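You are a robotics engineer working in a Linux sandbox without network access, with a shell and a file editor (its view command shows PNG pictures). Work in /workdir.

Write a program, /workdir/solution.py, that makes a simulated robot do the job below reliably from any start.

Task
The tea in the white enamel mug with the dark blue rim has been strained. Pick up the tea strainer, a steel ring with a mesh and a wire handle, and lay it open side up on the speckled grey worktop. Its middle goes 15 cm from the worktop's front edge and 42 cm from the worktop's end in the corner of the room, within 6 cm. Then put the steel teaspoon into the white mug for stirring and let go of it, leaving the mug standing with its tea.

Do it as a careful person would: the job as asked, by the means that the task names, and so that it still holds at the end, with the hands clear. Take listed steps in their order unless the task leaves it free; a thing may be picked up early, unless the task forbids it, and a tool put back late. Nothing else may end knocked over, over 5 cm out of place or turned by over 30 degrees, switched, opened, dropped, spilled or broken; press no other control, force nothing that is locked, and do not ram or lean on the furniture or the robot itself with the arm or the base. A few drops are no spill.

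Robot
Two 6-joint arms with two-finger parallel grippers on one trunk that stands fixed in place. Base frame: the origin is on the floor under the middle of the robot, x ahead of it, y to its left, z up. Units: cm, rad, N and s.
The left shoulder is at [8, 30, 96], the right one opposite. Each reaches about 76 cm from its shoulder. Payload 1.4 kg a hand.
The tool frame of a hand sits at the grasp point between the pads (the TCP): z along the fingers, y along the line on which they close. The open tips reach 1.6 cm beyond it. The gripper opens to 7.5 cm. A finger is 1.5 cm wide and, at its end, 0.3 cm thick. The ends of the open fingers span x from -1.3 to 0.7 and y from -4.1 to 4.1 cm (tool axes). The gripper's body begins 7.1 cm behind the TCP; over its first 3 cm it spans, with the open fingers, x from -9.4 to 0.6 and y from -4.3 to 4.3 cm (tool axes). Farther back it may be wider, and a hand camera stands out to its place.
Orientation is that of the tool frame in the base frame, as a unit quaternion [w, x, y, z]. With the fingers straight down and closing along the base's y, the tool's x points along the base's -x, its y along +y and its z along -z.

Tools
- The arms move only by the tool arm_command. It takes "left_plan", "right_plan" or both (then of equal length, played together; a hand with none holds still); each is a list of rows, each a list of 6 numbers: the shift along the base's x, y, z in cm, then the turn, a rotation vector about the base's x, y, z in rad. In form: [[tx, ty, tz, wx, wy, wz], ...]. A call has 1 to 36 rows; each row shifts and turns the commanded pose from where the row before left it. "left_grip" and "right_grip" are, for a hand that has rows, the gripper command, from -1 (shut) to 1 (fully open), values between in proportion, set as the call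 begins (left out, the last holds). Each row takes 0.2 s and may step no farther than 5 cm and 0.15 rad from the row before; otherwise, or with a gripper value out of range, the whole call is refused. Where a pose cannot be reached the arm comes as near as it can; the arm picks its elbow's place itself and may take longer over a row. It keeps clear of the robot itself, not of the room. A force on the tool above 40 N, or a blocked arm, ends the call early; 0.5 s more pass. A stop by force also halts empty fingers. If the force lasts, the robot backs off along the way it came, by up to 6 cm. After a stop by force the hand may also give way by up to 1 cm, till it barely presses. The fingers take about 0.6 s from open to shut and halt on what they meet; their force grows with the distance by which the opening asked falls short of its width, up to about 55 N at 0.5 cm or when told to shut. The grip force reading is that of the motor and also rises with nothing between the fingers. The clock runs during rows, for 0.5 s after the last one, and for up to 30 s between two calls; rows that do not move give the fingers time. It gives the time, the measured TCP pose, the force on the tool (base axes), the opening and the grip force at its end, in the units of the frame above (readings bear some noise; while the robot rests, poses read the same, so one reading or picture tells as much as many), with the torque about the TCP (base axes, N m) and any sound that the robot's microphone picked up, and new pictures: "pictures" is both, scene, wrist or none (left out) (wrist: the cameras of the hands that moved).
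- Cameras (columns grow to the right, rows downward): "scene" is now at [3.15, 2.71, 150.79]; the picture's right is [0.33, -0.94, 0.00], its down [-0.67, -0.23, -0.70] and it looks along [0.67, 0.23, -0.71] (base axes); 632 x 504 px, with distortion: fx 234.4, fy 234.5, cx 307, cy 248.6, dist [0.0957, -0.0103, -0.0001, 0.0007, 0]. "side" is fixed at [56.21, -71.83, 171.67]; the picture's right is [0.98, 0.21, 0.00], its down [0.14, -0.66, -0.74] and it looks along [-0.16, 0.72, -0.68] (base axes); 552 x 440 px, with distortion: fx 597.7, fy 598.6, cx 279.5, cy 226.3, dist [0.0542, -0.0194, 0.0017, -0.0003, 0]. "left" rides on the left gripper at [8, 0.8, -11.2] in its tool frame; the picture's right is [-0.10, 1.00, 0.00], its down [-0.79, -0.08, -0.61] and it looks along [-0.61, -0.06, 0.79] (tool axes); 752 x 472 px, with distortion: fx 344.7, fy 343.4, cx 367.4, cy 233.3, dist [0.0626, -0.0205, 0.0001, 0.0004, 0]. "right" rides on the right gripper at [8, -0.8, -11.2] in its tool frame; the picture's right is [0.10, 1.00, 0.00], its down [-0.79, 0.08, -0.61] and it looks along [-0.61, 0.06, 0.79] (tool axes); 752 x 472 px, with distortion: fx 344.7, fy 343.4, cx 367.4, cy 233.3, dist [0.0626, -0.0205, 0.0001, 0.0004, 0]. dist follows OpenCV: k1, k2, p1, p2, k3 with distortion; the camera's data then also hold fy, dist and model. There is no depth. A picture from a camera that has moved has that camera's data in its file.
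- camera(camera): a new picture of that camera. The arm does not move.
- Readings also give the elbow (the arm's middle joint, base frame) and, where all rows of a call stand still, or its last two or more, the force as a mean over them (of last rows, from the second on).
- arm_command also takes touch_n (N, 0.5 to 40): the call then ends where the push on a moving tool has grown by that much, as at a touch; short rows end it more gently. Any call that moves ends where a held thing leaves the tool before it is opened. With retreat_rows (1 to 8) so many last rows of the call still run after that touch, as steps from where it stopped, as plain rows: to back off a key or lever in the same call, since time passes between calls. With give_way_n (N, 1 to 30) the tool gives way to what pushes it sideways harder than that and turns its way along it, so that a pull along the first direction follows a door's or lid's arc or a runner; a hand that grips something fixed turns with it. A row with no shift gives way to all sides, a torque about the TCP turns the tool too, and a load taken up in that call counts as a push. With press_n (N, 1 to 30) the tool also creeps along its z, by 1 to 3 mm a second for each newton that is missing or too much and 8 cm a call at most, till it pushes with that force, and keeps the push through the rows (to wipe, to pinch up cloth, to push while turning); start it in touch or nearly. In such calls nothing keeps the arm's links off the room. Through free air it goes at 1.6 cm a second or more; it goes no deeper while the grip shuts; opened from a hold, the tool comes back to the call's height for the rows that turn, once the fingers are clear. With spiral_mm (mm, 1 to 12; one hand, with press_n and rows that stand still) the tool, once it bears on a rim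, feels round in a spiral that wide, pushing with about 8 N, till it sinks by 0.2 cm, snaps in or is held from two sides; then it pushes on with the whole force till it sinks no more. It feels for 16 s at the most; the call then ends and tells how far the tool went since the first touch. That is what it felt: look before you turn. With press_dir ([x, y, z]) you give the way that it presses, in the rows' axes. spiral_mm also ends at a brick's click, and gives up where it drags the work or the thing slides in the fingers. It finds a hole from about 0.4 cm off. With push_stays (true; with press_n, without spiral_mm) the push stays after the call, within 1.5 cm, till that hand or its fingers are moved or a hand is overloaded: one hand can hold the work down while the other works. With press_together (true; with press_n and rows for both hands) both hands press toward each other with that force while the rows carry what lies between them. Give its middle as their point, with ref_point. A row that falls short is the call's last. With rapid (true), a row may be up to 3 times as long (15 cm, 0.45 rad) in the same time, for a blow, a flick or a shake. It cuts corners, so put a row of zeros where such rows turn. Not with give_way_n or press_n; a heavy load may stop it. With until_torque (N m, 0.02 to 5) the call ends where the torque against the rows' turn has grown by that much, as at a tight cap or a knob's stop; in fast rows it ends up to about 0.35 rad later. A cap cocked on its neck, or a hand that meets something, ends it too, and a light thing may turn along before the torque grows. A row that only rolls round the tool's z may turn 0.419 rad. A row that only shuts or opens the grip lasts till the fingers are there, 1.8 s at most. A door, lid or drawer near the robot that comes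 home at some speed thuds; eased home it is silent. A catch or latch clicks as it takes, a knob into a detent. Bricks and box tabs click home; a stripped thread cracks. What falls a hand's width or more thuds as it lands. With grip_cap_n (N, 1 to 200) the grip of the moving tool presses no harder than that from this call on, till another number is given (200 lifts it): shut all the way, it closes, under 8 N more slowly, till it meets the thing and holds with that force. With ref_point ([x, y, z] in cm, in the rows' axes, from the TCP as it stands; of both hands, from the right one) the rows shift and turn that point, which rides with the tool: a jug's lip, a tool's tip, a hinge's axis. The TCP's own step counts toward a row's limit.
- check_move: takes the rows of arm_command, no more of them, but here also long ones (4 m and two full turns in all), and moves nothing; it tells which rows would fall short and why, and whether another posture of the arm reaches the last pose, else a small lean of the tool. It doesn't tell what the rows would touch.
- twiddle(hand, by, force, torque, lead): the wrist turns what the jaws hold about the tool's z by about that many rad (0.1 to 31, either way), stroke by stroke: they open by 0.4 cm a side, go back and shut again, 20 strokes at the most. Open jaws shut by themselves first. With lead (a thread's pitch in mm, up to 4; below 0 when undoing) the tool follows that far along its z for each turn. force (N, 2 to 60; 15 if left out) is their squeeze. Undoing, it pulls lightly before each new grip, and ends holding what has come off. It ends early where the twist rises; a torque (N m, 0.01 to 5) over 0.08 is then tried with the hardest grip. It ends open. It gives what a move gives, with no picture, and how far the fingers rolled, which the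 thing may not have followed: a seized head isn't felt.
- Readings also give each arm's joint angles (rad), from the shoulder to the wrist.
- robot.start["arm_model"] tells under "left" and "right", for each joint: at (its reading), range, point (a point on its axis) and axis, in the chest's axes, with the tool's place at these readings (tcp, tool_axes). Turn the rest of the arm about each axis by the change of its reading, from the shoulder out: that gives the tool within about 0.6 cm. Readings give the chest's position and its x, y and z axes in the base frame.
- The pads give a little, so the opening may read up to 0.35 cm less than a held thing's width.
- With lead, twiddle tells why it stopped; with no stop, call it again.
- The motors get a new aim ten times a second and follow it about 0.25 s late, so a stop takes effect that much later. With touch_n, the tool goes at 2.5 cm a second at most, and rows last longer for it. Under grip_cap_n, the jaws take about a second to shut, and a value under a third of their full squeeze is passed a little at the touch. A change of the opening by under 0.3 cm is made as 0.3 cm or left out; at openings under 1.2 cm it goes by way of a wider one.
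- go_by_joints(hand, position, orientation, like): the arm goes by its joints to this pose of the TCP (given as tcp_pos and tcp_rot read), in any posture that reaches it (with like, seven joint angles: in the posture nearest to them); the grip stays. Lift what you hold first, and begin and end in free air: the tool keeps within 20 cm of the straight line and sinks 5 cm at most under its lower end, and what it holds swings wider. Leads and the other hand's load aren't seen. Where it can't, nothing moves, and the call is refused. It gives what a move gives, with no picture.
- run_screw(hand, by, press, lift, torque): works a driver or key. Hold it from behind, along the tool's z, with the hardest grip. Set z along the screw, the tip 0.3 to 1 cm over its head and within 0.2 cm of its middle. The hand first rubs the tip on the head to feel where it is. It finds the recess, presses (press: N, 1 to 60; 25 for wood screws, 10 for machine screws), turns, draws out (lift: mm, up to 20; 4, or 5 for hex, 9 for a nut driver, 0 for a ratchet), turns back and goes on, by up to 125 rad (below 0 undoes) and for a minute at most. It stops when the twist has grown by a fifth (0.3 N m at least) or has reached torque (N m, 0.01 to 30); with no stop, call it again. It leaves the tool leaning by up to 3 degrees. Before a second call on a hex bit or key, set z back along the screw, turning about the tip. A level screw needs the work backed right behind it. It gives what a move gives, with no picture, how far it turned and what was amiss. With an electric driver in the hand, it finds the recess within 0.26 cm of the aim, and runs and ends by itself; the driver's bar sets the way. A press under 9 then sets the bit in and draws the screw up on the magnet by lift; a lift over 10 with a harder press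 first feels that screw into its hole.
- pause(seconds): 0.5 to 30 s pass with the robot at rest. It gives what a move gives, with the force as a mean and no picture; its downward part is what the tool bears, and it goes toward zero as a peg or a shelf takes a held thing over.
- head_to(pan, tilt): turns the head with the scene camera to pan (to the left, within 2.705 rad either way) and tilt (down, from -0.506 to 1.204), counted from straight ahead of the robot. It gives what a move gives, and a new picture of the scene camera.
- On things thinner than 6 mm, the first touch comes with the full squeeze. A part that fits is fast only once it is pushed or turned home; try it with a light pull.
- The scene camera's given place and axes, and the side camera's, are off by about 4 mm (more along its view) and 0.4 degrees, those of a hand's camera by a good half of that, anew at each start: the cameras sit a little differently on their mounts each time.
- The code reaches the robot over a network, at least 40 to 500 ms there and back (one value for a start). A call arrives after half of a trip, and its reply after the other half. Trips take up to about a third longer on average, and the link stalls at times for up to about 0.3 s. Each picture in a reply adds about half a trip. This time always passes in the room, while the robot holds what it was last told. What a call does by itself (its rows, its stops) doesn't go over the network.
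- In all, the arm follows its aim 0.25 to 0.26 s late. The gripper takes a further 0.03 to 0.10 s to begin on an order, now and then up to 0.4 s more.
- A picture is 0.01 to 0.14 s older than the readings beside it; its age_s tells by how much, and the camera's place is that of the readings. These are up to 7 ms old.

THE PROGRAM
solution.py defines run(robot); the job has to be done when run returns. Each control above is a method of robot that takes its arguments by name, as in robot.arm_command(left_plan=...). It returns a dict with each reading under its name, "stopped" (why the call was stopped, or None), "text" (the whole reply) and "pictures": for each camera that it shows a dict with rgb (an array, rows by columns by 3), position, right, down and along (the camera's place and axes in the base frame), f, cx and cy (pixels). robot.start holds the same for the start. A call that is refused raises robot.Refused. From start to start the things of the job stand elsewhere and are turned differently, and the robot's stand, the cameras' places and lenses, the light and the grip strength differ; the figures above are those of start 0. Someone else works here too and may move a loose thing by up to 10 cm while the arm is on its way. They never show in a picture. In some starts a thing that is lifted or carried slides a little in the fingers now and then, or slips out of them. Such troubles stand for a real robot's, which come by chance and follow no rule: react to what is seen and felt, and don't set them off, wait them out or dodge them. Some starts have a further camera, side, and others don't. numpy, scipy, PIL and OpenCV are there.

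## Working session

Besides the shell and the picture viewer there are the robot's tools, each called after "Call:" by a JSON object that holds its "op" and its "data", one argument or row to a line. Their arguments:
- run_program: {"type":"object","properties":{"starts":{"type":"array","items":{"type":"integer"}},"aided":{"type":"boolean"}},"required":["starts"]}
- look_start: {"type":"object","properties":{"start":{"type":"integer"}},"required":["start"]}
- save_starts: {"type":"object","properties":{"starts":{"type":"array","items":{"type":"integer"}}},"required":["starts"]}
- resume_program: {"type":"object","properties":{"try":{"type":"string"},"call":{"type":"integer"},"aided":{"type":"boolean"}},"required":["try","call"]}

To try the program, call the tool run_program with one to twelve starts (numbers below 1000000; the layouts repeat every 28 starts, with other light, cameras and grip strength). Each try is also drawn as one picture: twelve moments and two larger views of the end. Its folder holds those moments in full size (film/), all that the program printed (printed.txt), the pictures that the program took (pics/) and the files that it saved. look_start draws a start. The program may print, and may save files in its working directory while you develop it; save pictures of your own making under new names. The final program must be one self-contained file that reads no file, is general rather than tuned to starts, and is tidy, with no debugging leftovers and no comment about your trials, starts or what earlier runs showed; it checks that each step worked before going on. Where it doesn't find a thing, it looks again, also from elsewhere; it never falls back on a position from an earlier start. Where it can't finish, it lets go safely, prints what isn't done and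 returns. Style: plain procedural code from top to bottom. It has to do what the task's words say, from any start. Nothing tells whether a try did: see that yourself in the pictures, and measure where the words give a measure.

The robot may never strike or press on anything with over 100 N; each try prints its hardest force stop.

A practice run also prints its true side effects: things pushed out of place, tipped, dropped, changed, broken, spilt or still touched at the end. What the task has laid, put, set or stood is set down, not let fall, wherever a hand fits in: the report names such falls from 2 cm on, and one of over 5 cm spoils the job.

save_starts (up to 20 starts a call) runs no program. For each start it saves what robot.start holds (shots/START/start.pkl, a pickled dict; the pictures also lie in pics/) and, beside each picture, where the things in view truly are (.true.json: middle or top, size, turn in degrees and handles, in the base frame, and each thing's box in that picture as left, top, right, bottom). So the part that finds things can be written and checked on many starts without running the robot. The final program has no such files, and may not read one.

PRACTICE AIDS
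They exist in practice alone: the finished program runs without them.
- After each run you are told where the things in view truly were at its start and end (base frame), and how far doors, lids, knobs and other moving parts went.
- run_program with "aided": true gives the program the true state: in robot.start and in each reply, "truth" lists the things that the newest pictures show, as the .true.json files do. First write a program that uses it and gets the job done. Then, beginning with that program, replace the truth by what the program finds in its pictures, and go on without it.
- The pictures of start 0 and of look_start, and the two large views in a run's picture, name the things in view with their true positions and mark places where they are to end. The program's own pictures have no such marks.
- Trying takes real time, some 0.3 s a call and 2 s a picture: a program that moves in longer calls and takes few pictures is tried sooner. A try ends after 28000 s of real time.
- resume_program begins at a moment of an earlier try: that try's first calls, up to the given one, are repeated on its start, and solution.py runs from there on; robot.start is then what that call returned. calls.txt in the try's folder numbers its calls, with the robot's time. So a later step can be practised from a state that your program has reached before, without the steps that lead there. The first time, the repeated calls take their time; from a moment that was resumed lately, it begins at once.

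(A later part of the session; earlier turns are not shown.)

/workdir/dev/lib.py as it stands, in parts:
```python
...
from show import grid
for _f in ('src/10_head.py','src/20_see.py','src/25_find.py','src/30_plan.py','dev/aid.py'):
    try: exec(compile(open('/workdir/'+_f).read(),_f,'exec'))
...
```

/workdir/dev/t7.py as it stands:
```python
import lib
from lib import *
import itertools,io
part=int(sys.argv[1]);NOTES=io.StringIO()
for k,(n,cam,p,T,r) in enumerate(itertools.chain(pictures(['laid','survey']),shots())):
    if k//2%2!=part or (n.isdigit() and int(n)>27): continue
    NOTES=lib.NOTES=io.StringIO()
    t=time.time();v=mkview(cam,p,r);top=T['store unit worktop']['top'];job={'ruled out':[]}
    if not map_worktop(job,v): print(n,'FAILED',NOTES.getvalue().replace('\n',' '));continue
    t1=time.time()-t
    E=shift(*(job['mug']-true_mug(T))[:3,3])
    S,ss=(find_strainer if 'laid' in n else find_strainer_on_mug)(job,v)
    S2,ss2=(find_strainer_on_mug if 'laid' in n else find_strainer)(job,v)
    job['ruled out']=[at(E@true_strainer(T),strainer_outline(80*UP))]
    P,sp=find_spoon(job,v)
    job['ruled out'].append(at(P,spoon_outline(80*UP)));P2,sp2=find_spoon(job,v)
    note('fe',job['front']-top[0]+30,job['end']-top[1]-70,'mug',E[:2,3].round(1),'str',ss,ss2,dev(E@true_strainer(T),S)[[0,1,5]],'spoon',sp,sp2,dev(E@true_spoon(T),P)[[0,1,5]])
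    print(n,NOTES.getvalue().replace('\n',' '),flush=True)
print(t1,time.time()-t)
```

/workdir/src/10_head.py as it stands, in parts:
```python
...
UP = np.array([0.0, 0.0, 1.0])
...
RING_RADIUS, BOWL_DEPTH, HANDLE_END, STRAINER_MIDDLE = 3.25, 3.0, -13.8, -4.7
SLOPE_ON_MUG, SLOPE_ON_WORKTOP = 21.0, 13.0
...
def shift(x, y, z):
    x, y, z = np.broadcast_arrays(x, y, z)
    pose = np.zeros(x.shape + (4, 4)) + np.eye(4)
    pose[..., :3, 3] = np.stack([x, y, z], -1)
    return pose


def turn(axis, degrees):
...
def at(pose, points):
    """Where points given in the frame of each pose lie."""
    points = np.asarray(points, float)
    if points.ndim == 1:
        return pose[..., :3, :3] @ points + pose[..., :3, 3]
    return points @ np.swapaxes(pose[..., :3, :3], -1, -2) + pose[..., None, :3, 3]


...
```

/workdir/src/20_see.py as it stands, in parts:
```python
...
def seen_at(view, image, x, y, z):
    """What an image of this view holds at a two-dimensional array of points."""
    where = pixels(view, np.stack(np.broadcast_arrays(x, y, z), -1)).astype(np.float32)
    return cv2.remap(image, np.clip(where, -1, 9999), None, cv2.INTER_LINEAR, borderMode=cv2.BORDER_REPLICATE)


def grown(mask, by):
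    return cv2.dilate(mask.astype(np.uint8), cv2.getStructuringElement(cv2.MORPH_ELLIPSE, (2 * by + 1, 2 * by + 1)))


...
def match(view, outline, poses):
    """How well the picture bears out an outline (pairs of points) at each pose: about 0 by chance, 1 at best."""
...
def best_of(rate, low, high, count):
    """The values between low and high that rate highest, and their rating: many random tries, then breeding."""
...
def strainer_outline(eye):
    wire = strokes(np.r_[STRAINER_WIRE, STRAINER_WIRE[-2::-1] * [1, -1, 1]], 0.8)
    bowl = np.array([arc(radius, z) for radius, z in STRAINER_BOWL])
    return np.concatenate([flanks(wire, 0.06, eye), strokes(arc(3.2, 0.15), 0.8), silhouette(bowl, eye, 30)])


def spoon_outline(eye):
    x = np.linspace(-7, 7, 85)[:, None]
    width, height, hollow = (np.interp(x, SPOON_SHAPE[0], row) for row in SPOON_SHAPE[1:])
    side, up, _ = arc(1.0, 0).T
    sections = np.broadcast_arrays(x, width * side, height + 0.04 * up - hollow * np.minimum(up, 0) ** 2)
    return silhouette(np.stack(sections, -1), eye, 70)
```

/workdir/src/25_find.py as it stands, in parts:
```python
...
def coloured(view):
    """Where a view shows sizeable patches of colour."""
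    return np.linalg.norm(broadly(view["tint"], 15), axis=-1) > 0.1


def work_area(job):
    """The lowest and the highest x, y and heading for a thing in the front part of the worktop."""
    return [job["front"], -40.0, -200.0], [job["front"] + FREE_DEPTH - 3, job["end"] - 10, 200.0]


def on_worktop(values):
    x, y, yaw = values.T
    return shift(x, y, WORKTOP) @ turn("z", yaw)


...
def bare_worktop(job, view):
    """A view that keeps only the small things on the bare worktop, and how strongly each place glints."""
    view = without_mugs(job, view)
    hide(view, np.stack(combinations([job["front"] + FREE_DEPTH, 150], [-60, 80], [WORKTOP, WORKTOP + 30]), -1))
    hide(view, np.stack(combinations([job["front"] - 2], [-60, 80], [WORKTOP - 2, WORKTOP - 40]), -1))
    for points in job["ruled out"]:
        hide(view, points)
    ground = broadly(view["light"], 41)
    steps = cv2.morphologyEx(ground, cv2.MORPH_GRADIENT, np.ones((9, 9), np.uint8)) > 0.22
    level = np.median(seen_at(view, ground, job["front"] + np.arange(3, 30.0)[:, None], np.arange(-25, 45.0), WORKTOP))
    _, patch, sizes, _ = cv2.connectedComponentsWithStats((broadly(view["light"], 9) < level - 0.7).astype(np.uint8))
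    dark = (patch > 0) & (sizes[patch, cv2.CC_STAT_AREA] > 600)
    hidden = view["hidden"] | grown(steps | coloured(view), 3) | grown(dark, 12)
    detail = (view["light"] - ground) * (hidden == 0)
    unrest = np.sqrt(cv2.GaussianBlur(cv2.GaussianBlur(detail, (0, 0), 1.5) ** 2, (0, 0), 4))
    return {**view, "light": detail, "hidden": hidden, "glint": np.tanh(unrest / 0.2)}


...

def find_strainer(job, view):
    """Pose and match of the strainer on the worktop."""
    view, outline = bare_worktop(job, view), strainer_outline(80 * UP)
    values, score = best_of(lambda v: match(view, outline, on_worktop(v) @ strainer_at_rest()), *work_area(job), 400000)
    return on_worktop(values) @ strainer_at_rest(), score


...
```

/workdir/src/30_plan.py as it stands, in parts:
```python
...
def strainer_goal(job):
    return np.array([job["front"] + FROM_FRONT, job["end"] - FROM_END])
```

View /workdir/v/a.png

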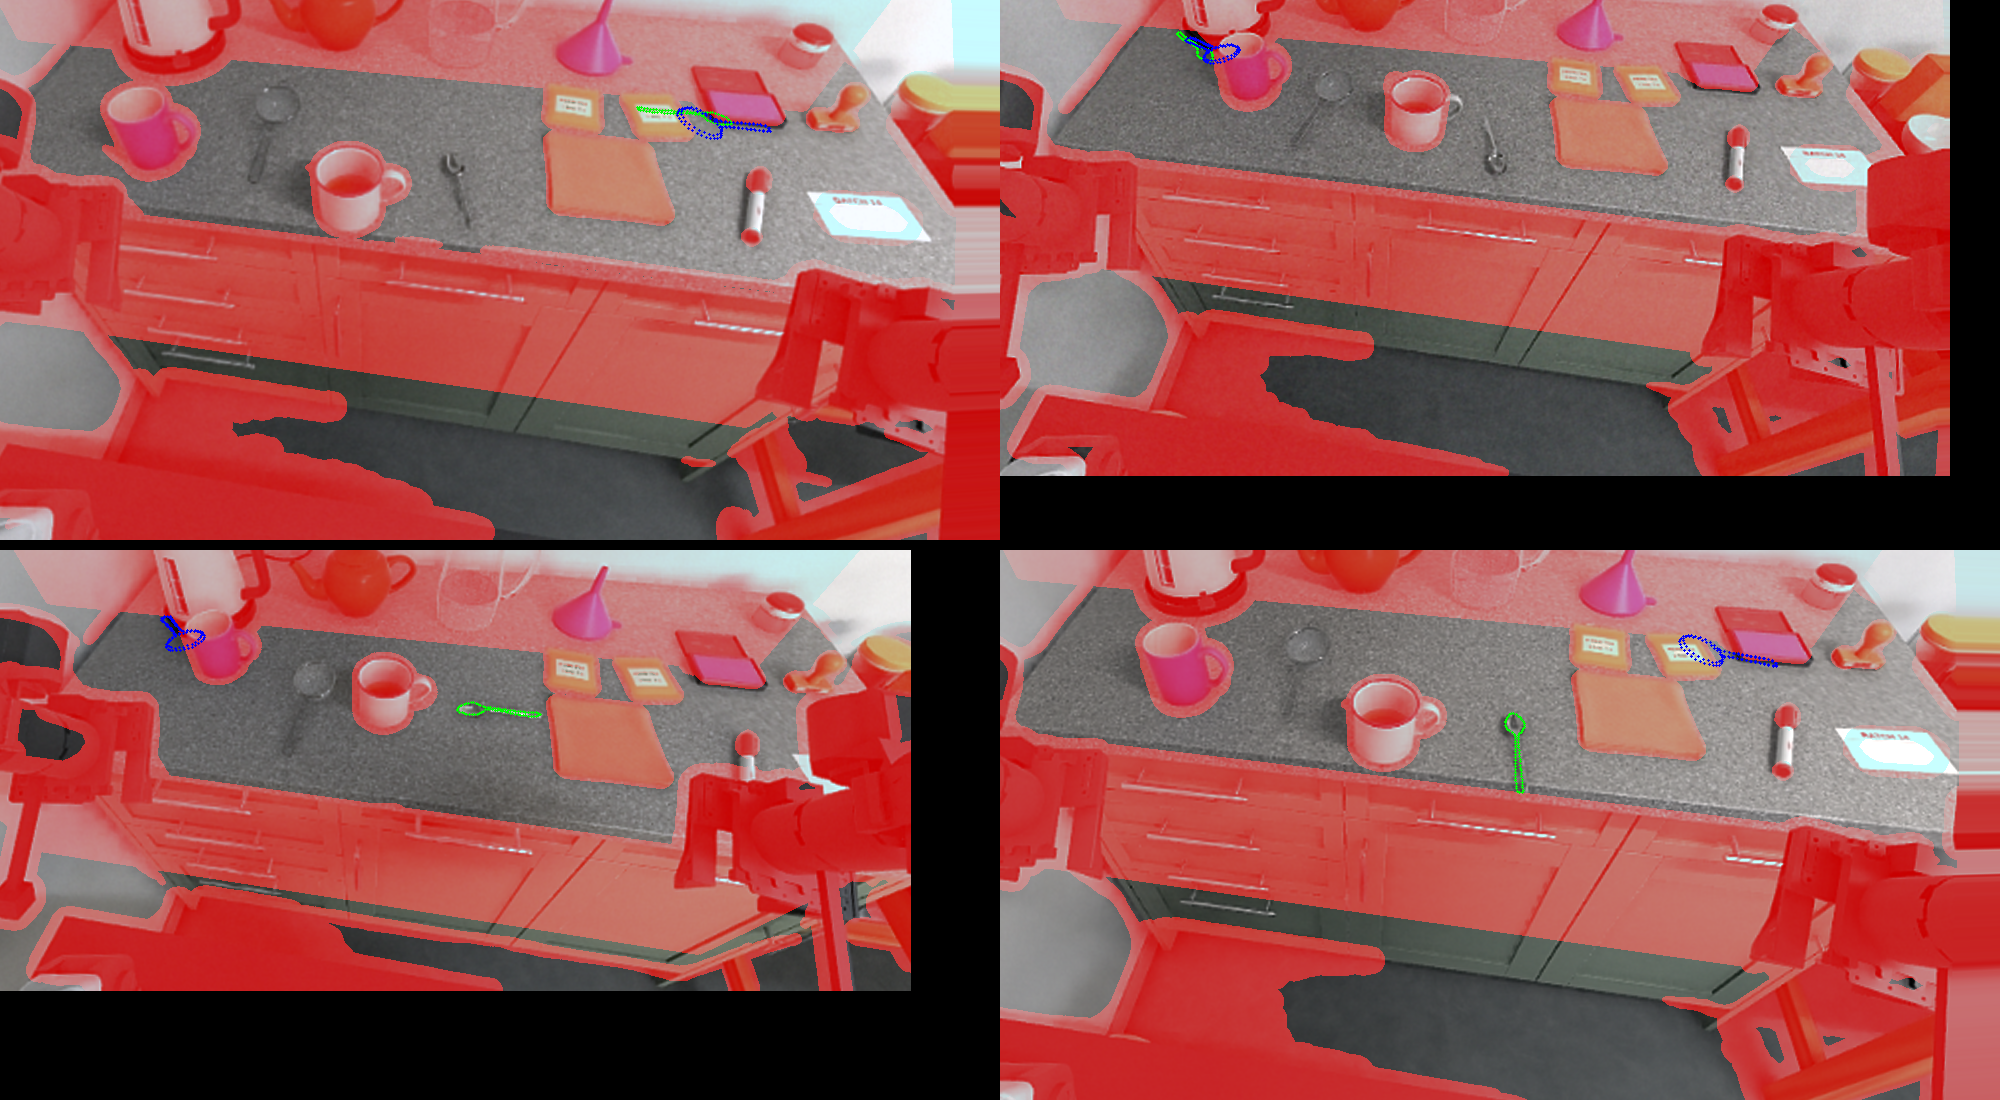

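```bash
cd /workdir && python3 - <<'E'
s=open('src/25_find.py').read()
s=s.replace('''    hidden = view["hidden"] | grown(steps | coloured(view), 3) | grown(dark, 12)
''','''    hidden = 1 - grown(1 - grown(view["hidden"] | grown(steps | coloured(view), 3) | grown(dark, 12), 14), 14)
''')
old=s[s.index('def find_strainer(job, view):'):]
new='''def search_worktop(job, rate, near):
    """The place on the worktop that rates highest, and its rating. Places far from near count for less."""
    def weighed(values):
        return rate(on_worktop(values)) * np.interp(np.linalg.norm(values[:, :2] - near[:2], axis=1), [22, 50], [1, 0.6])

    values, score = best_of(weighed, *work_area(job), 400000)
    return on_worktop(values), score


def strainer_at_rest():
    return shift(0, 0, BOWL_DEPTH + 0.1) @ turn("y", -SLOPE_ON_WORKTOP)


def find_strainer(job, view, near):
    """Pose and match of the strainer on the worktop."""
    view, outline = bare_worktop(job, view), strainer_outline(80 * UP)
    place, score = search_worktop(job, lambda places: match(view, outline, places @ strainer_at_rest()), near)
    return place @ strainer_at_rest(), score


def find_spoon(job, view, near):
    """Pose and match of the spoon on the worktop, by its outline and the glint of its bowl."""
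    def rate(places):
        return match(view, outline, places) + 0.3 * seen_at(view, view["glint"], *at(places, [[4.8, 0, 1.0]]).T)[0]

    view, outline = bare_worktop(job, view), spoon_outline(80 * UP)
    return search_worktop(job, rate, near)
'''
s=s.replace(old,new)
open('src/25_find.py','w').write(s)
s=open('dev/t7.py').read()
s=s.replace("    S,ss=(find","    near=job['mug'][:3,3];fs=lambda j,v:find_strainer(j,v,strainer_goal(job))\n    S,ss=(find").replace("(find_strainer if","(fs if").replace("else find_strainer)","else fs)").replace("find_spoon(job,v)","find_spoon(job,v,near)")
open('dev/t7.py','w').write(s)
E
(OMP_NUM_THREADS=1 python3 dev/t7.py 0 > /tmp/a0 2>&1 & OMP_NUM_THREADS=1 python3 dev/t7.py 1 > /tmp/a1 2>&1; wait); cat /tmp/a0 /tmp/a1 | sed -E 's/edges.*mug \[[^]]*\]//' | grep -v FAILED
```

```text
5:1:4:survey  str 0.15 0.11 [-0.1 1.1 5.1] spoon 0.5 0.29 [0.1 -0.1 -1.4] 
5:1:23:laid  str 0.17 0.05 [1.2 0.3 0.4] spoon 0.49 0.31 [0.2 -0.1 -1.8] 
6:11:4:survey  str 0.2 0.14 [-0.1 0.3 0.2] spoon 0.48 0.16 [-0.4 0.1 -1.6] 
6:11:25:laid  str 0.24 0.04 [0.1 0.7 1.6] spoon 0.48 0.2 [-0.5 -0.1 -1.9] 
6:17:4:survey  str 0.16 0.2 [0.1 -0.1 -3] spoon 0.53 0.38 [-0.1 -0.1 -0.9] 
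6:17:24:laid  str 0.21 0.04 [-3.1 24.3 -99.3] spoon 0.52 0.38 [-0.2 -0.1 0.9] 
6:21:4:survey  str 0.15 0.17 [-0.4 1.2 6.8] spoon 0.58 0.34 [0.1 -0.1 -0.7] 
6:21:23:laid  str 0.17 0.04 [3.1 26.1 -123.3] spoon 0.58 0.34 [0.1 -0.1 -0.4] 
0  str 0.14 0.1 [0.2 -0.4 5.8] spoon 0.46 0.34 [0.4 0.1 0.4] 
1  str 0.16 0.12 [0.4 -0.4 -3.6] spoon 0.51 0.31 [-0.3 0.5 3.6] 
4  str 0.13 0.12 [0.2 0 -3.9] spoon 0.44 0.27 [0.2 0.4 6.9] 
5  str 0.16 0.14 [-0.2 0.7 3.8] spoon 0.49 0.24 [-0.3 0.2 0] 
8  str 0.22 0.14 [-0.1 0.2 0.9] spoon 0.5 0.29 [-0.5 -0.2 -0.9] 
9  str 0.13 0.11 [0.1 0.1 -3.3] spoon 0.61 0.31 [0 -0.2 1.5] 
12  str 0.13 0.13 [0.2 -0.2 -2.4] spoon 0.47 0.28 [0.4 0.1 5] 
13  str 0.19 0.14 [-0.2 0.1 0.5] spoon 0.76 0.3 [-0.3 0.1 -1] 
16  str 0.19 0.13 [-0.2 0.4 -0.1] spoon 0.42 0.19 [-0.2 -0.3 1.6] 
17  str 0.19 0.14 [-0.1 0.3 1.5] spoon 0.51 0.23 [-0.5 0 0.6] 
20  str 0.13 0.17 [-0.1 0.2 0.5] spoon 0.45 0.29 [-0 0.1 -2.1] 
21  str 0.14 0.18 [-0.3 1.1 5.1] spoon 0.59 0.32 [-0.1 -0 -0.7] 
24  str 0.14 0.12 [0.3 -0.3 -3.9] spoon 0.5 0.26 [-0.5 -0.1 -0.3] 
25  str 0.13 0.09 [0.1 -0.2 -7.6] spoon 0.47 0.33 [0.1 -0.4 -5.1] 
1.8691627979278564 7.30724310874939
6:2:4:survey  str 0.12 0.08 [0 0.1 0.2] spoon 0.44 0.27 [-1.6 -0.3 2.1] 
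6:2:23:laid  str 0.16 0.06 [0.1 0.8 2.3] spoon 0.43 0.26 [-1.8 -0.2 -0.6] 
6:23:4:survey  str 0.18 0.13 [-0.3 1 5.3] spoon 0.47 0.3 [0.2 0.3 -3] 
6:23:25:laid  str 0.14 0.04 [0.5 0.1 -1.6] spoon 0.46 0.31 [0.2 0.3 -3.1] 
6:5:4:survey  str 0.16 0.12 [-0.1 0.6 2.1] spoon 0.52 0.24 [0.2 -0.2 -3.1] 
6:5:25:laid  str 0.15 0.06 [-0.2 0.1 -3.1] spoon 0.51 0.29 [0.4 -0.1 -3.1] 
2  str 0.13 0.12 [-0.2 0.4 0.5] spoon 0.45 0.25 [-1.2 -0.1 2.1] 
3  str 0.21 0.15 [-0.2 0.5 2.5] spoon 0.46 0.34 [0.1 -0.1 -0.2] 
6  str 0.21 0.15 [-0.1 0.5 1.8] spoon 0.49 0.34 [-0.6 0.1 0.6] 
7  str 0.14 0.22 [-0.4 0.3 1] spoon 0.47 0.37 [-0.3 -0.3 0] 
10  str 0.14 0.23 [0.1 -0.3 -3] spoon 0.5 0.4 [-0.4 -0.1 -1] 
11  str 0.2 0.15 [-0.2 0.8 3.8] spoon 0.51 0.27 [-0.6 0 -1.6] 
14  str 0.13 0.14 [-0.2 -0.3 -2.6] spoon 0.61 0.26 [0.5 -0.3 -2.6] 
15  str 0.18 0.11 [-0.2 0.4 0.8] spoon 0.4 0.4 [37.7 15.5 -61.7] 
18  str 0.15 0.13 [-0.2 0.5 2.7] spoon 0.56 0.3 [-0.1 0.1 -0.3] 
19  str 0.23 0.17 [-0.1 0.3 -0.5] spoon 0.38 0.25 [0.6 -0.3 0.5] 
22  str 0.18 0.13 [0 -0.1 -1.7] spoon 0.45 0.25 [0 -0.2 1.7] 
23  str 0.22 0.15 [-0 0.4 1.5] spoon 0.53 0.26 [0.2 -0 0] 
26  str 0.21 0.13 [-0 0.6 3] spoon 0.27 0.27 [-5.3 12.4 28.6] 
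27  str 0.16 0.17 [-0.1 0.1 0.3] spoon 0.51 0.34 [0.2 -0.1 -1.9] 
1.8404781818389893 7.619532585144043
```

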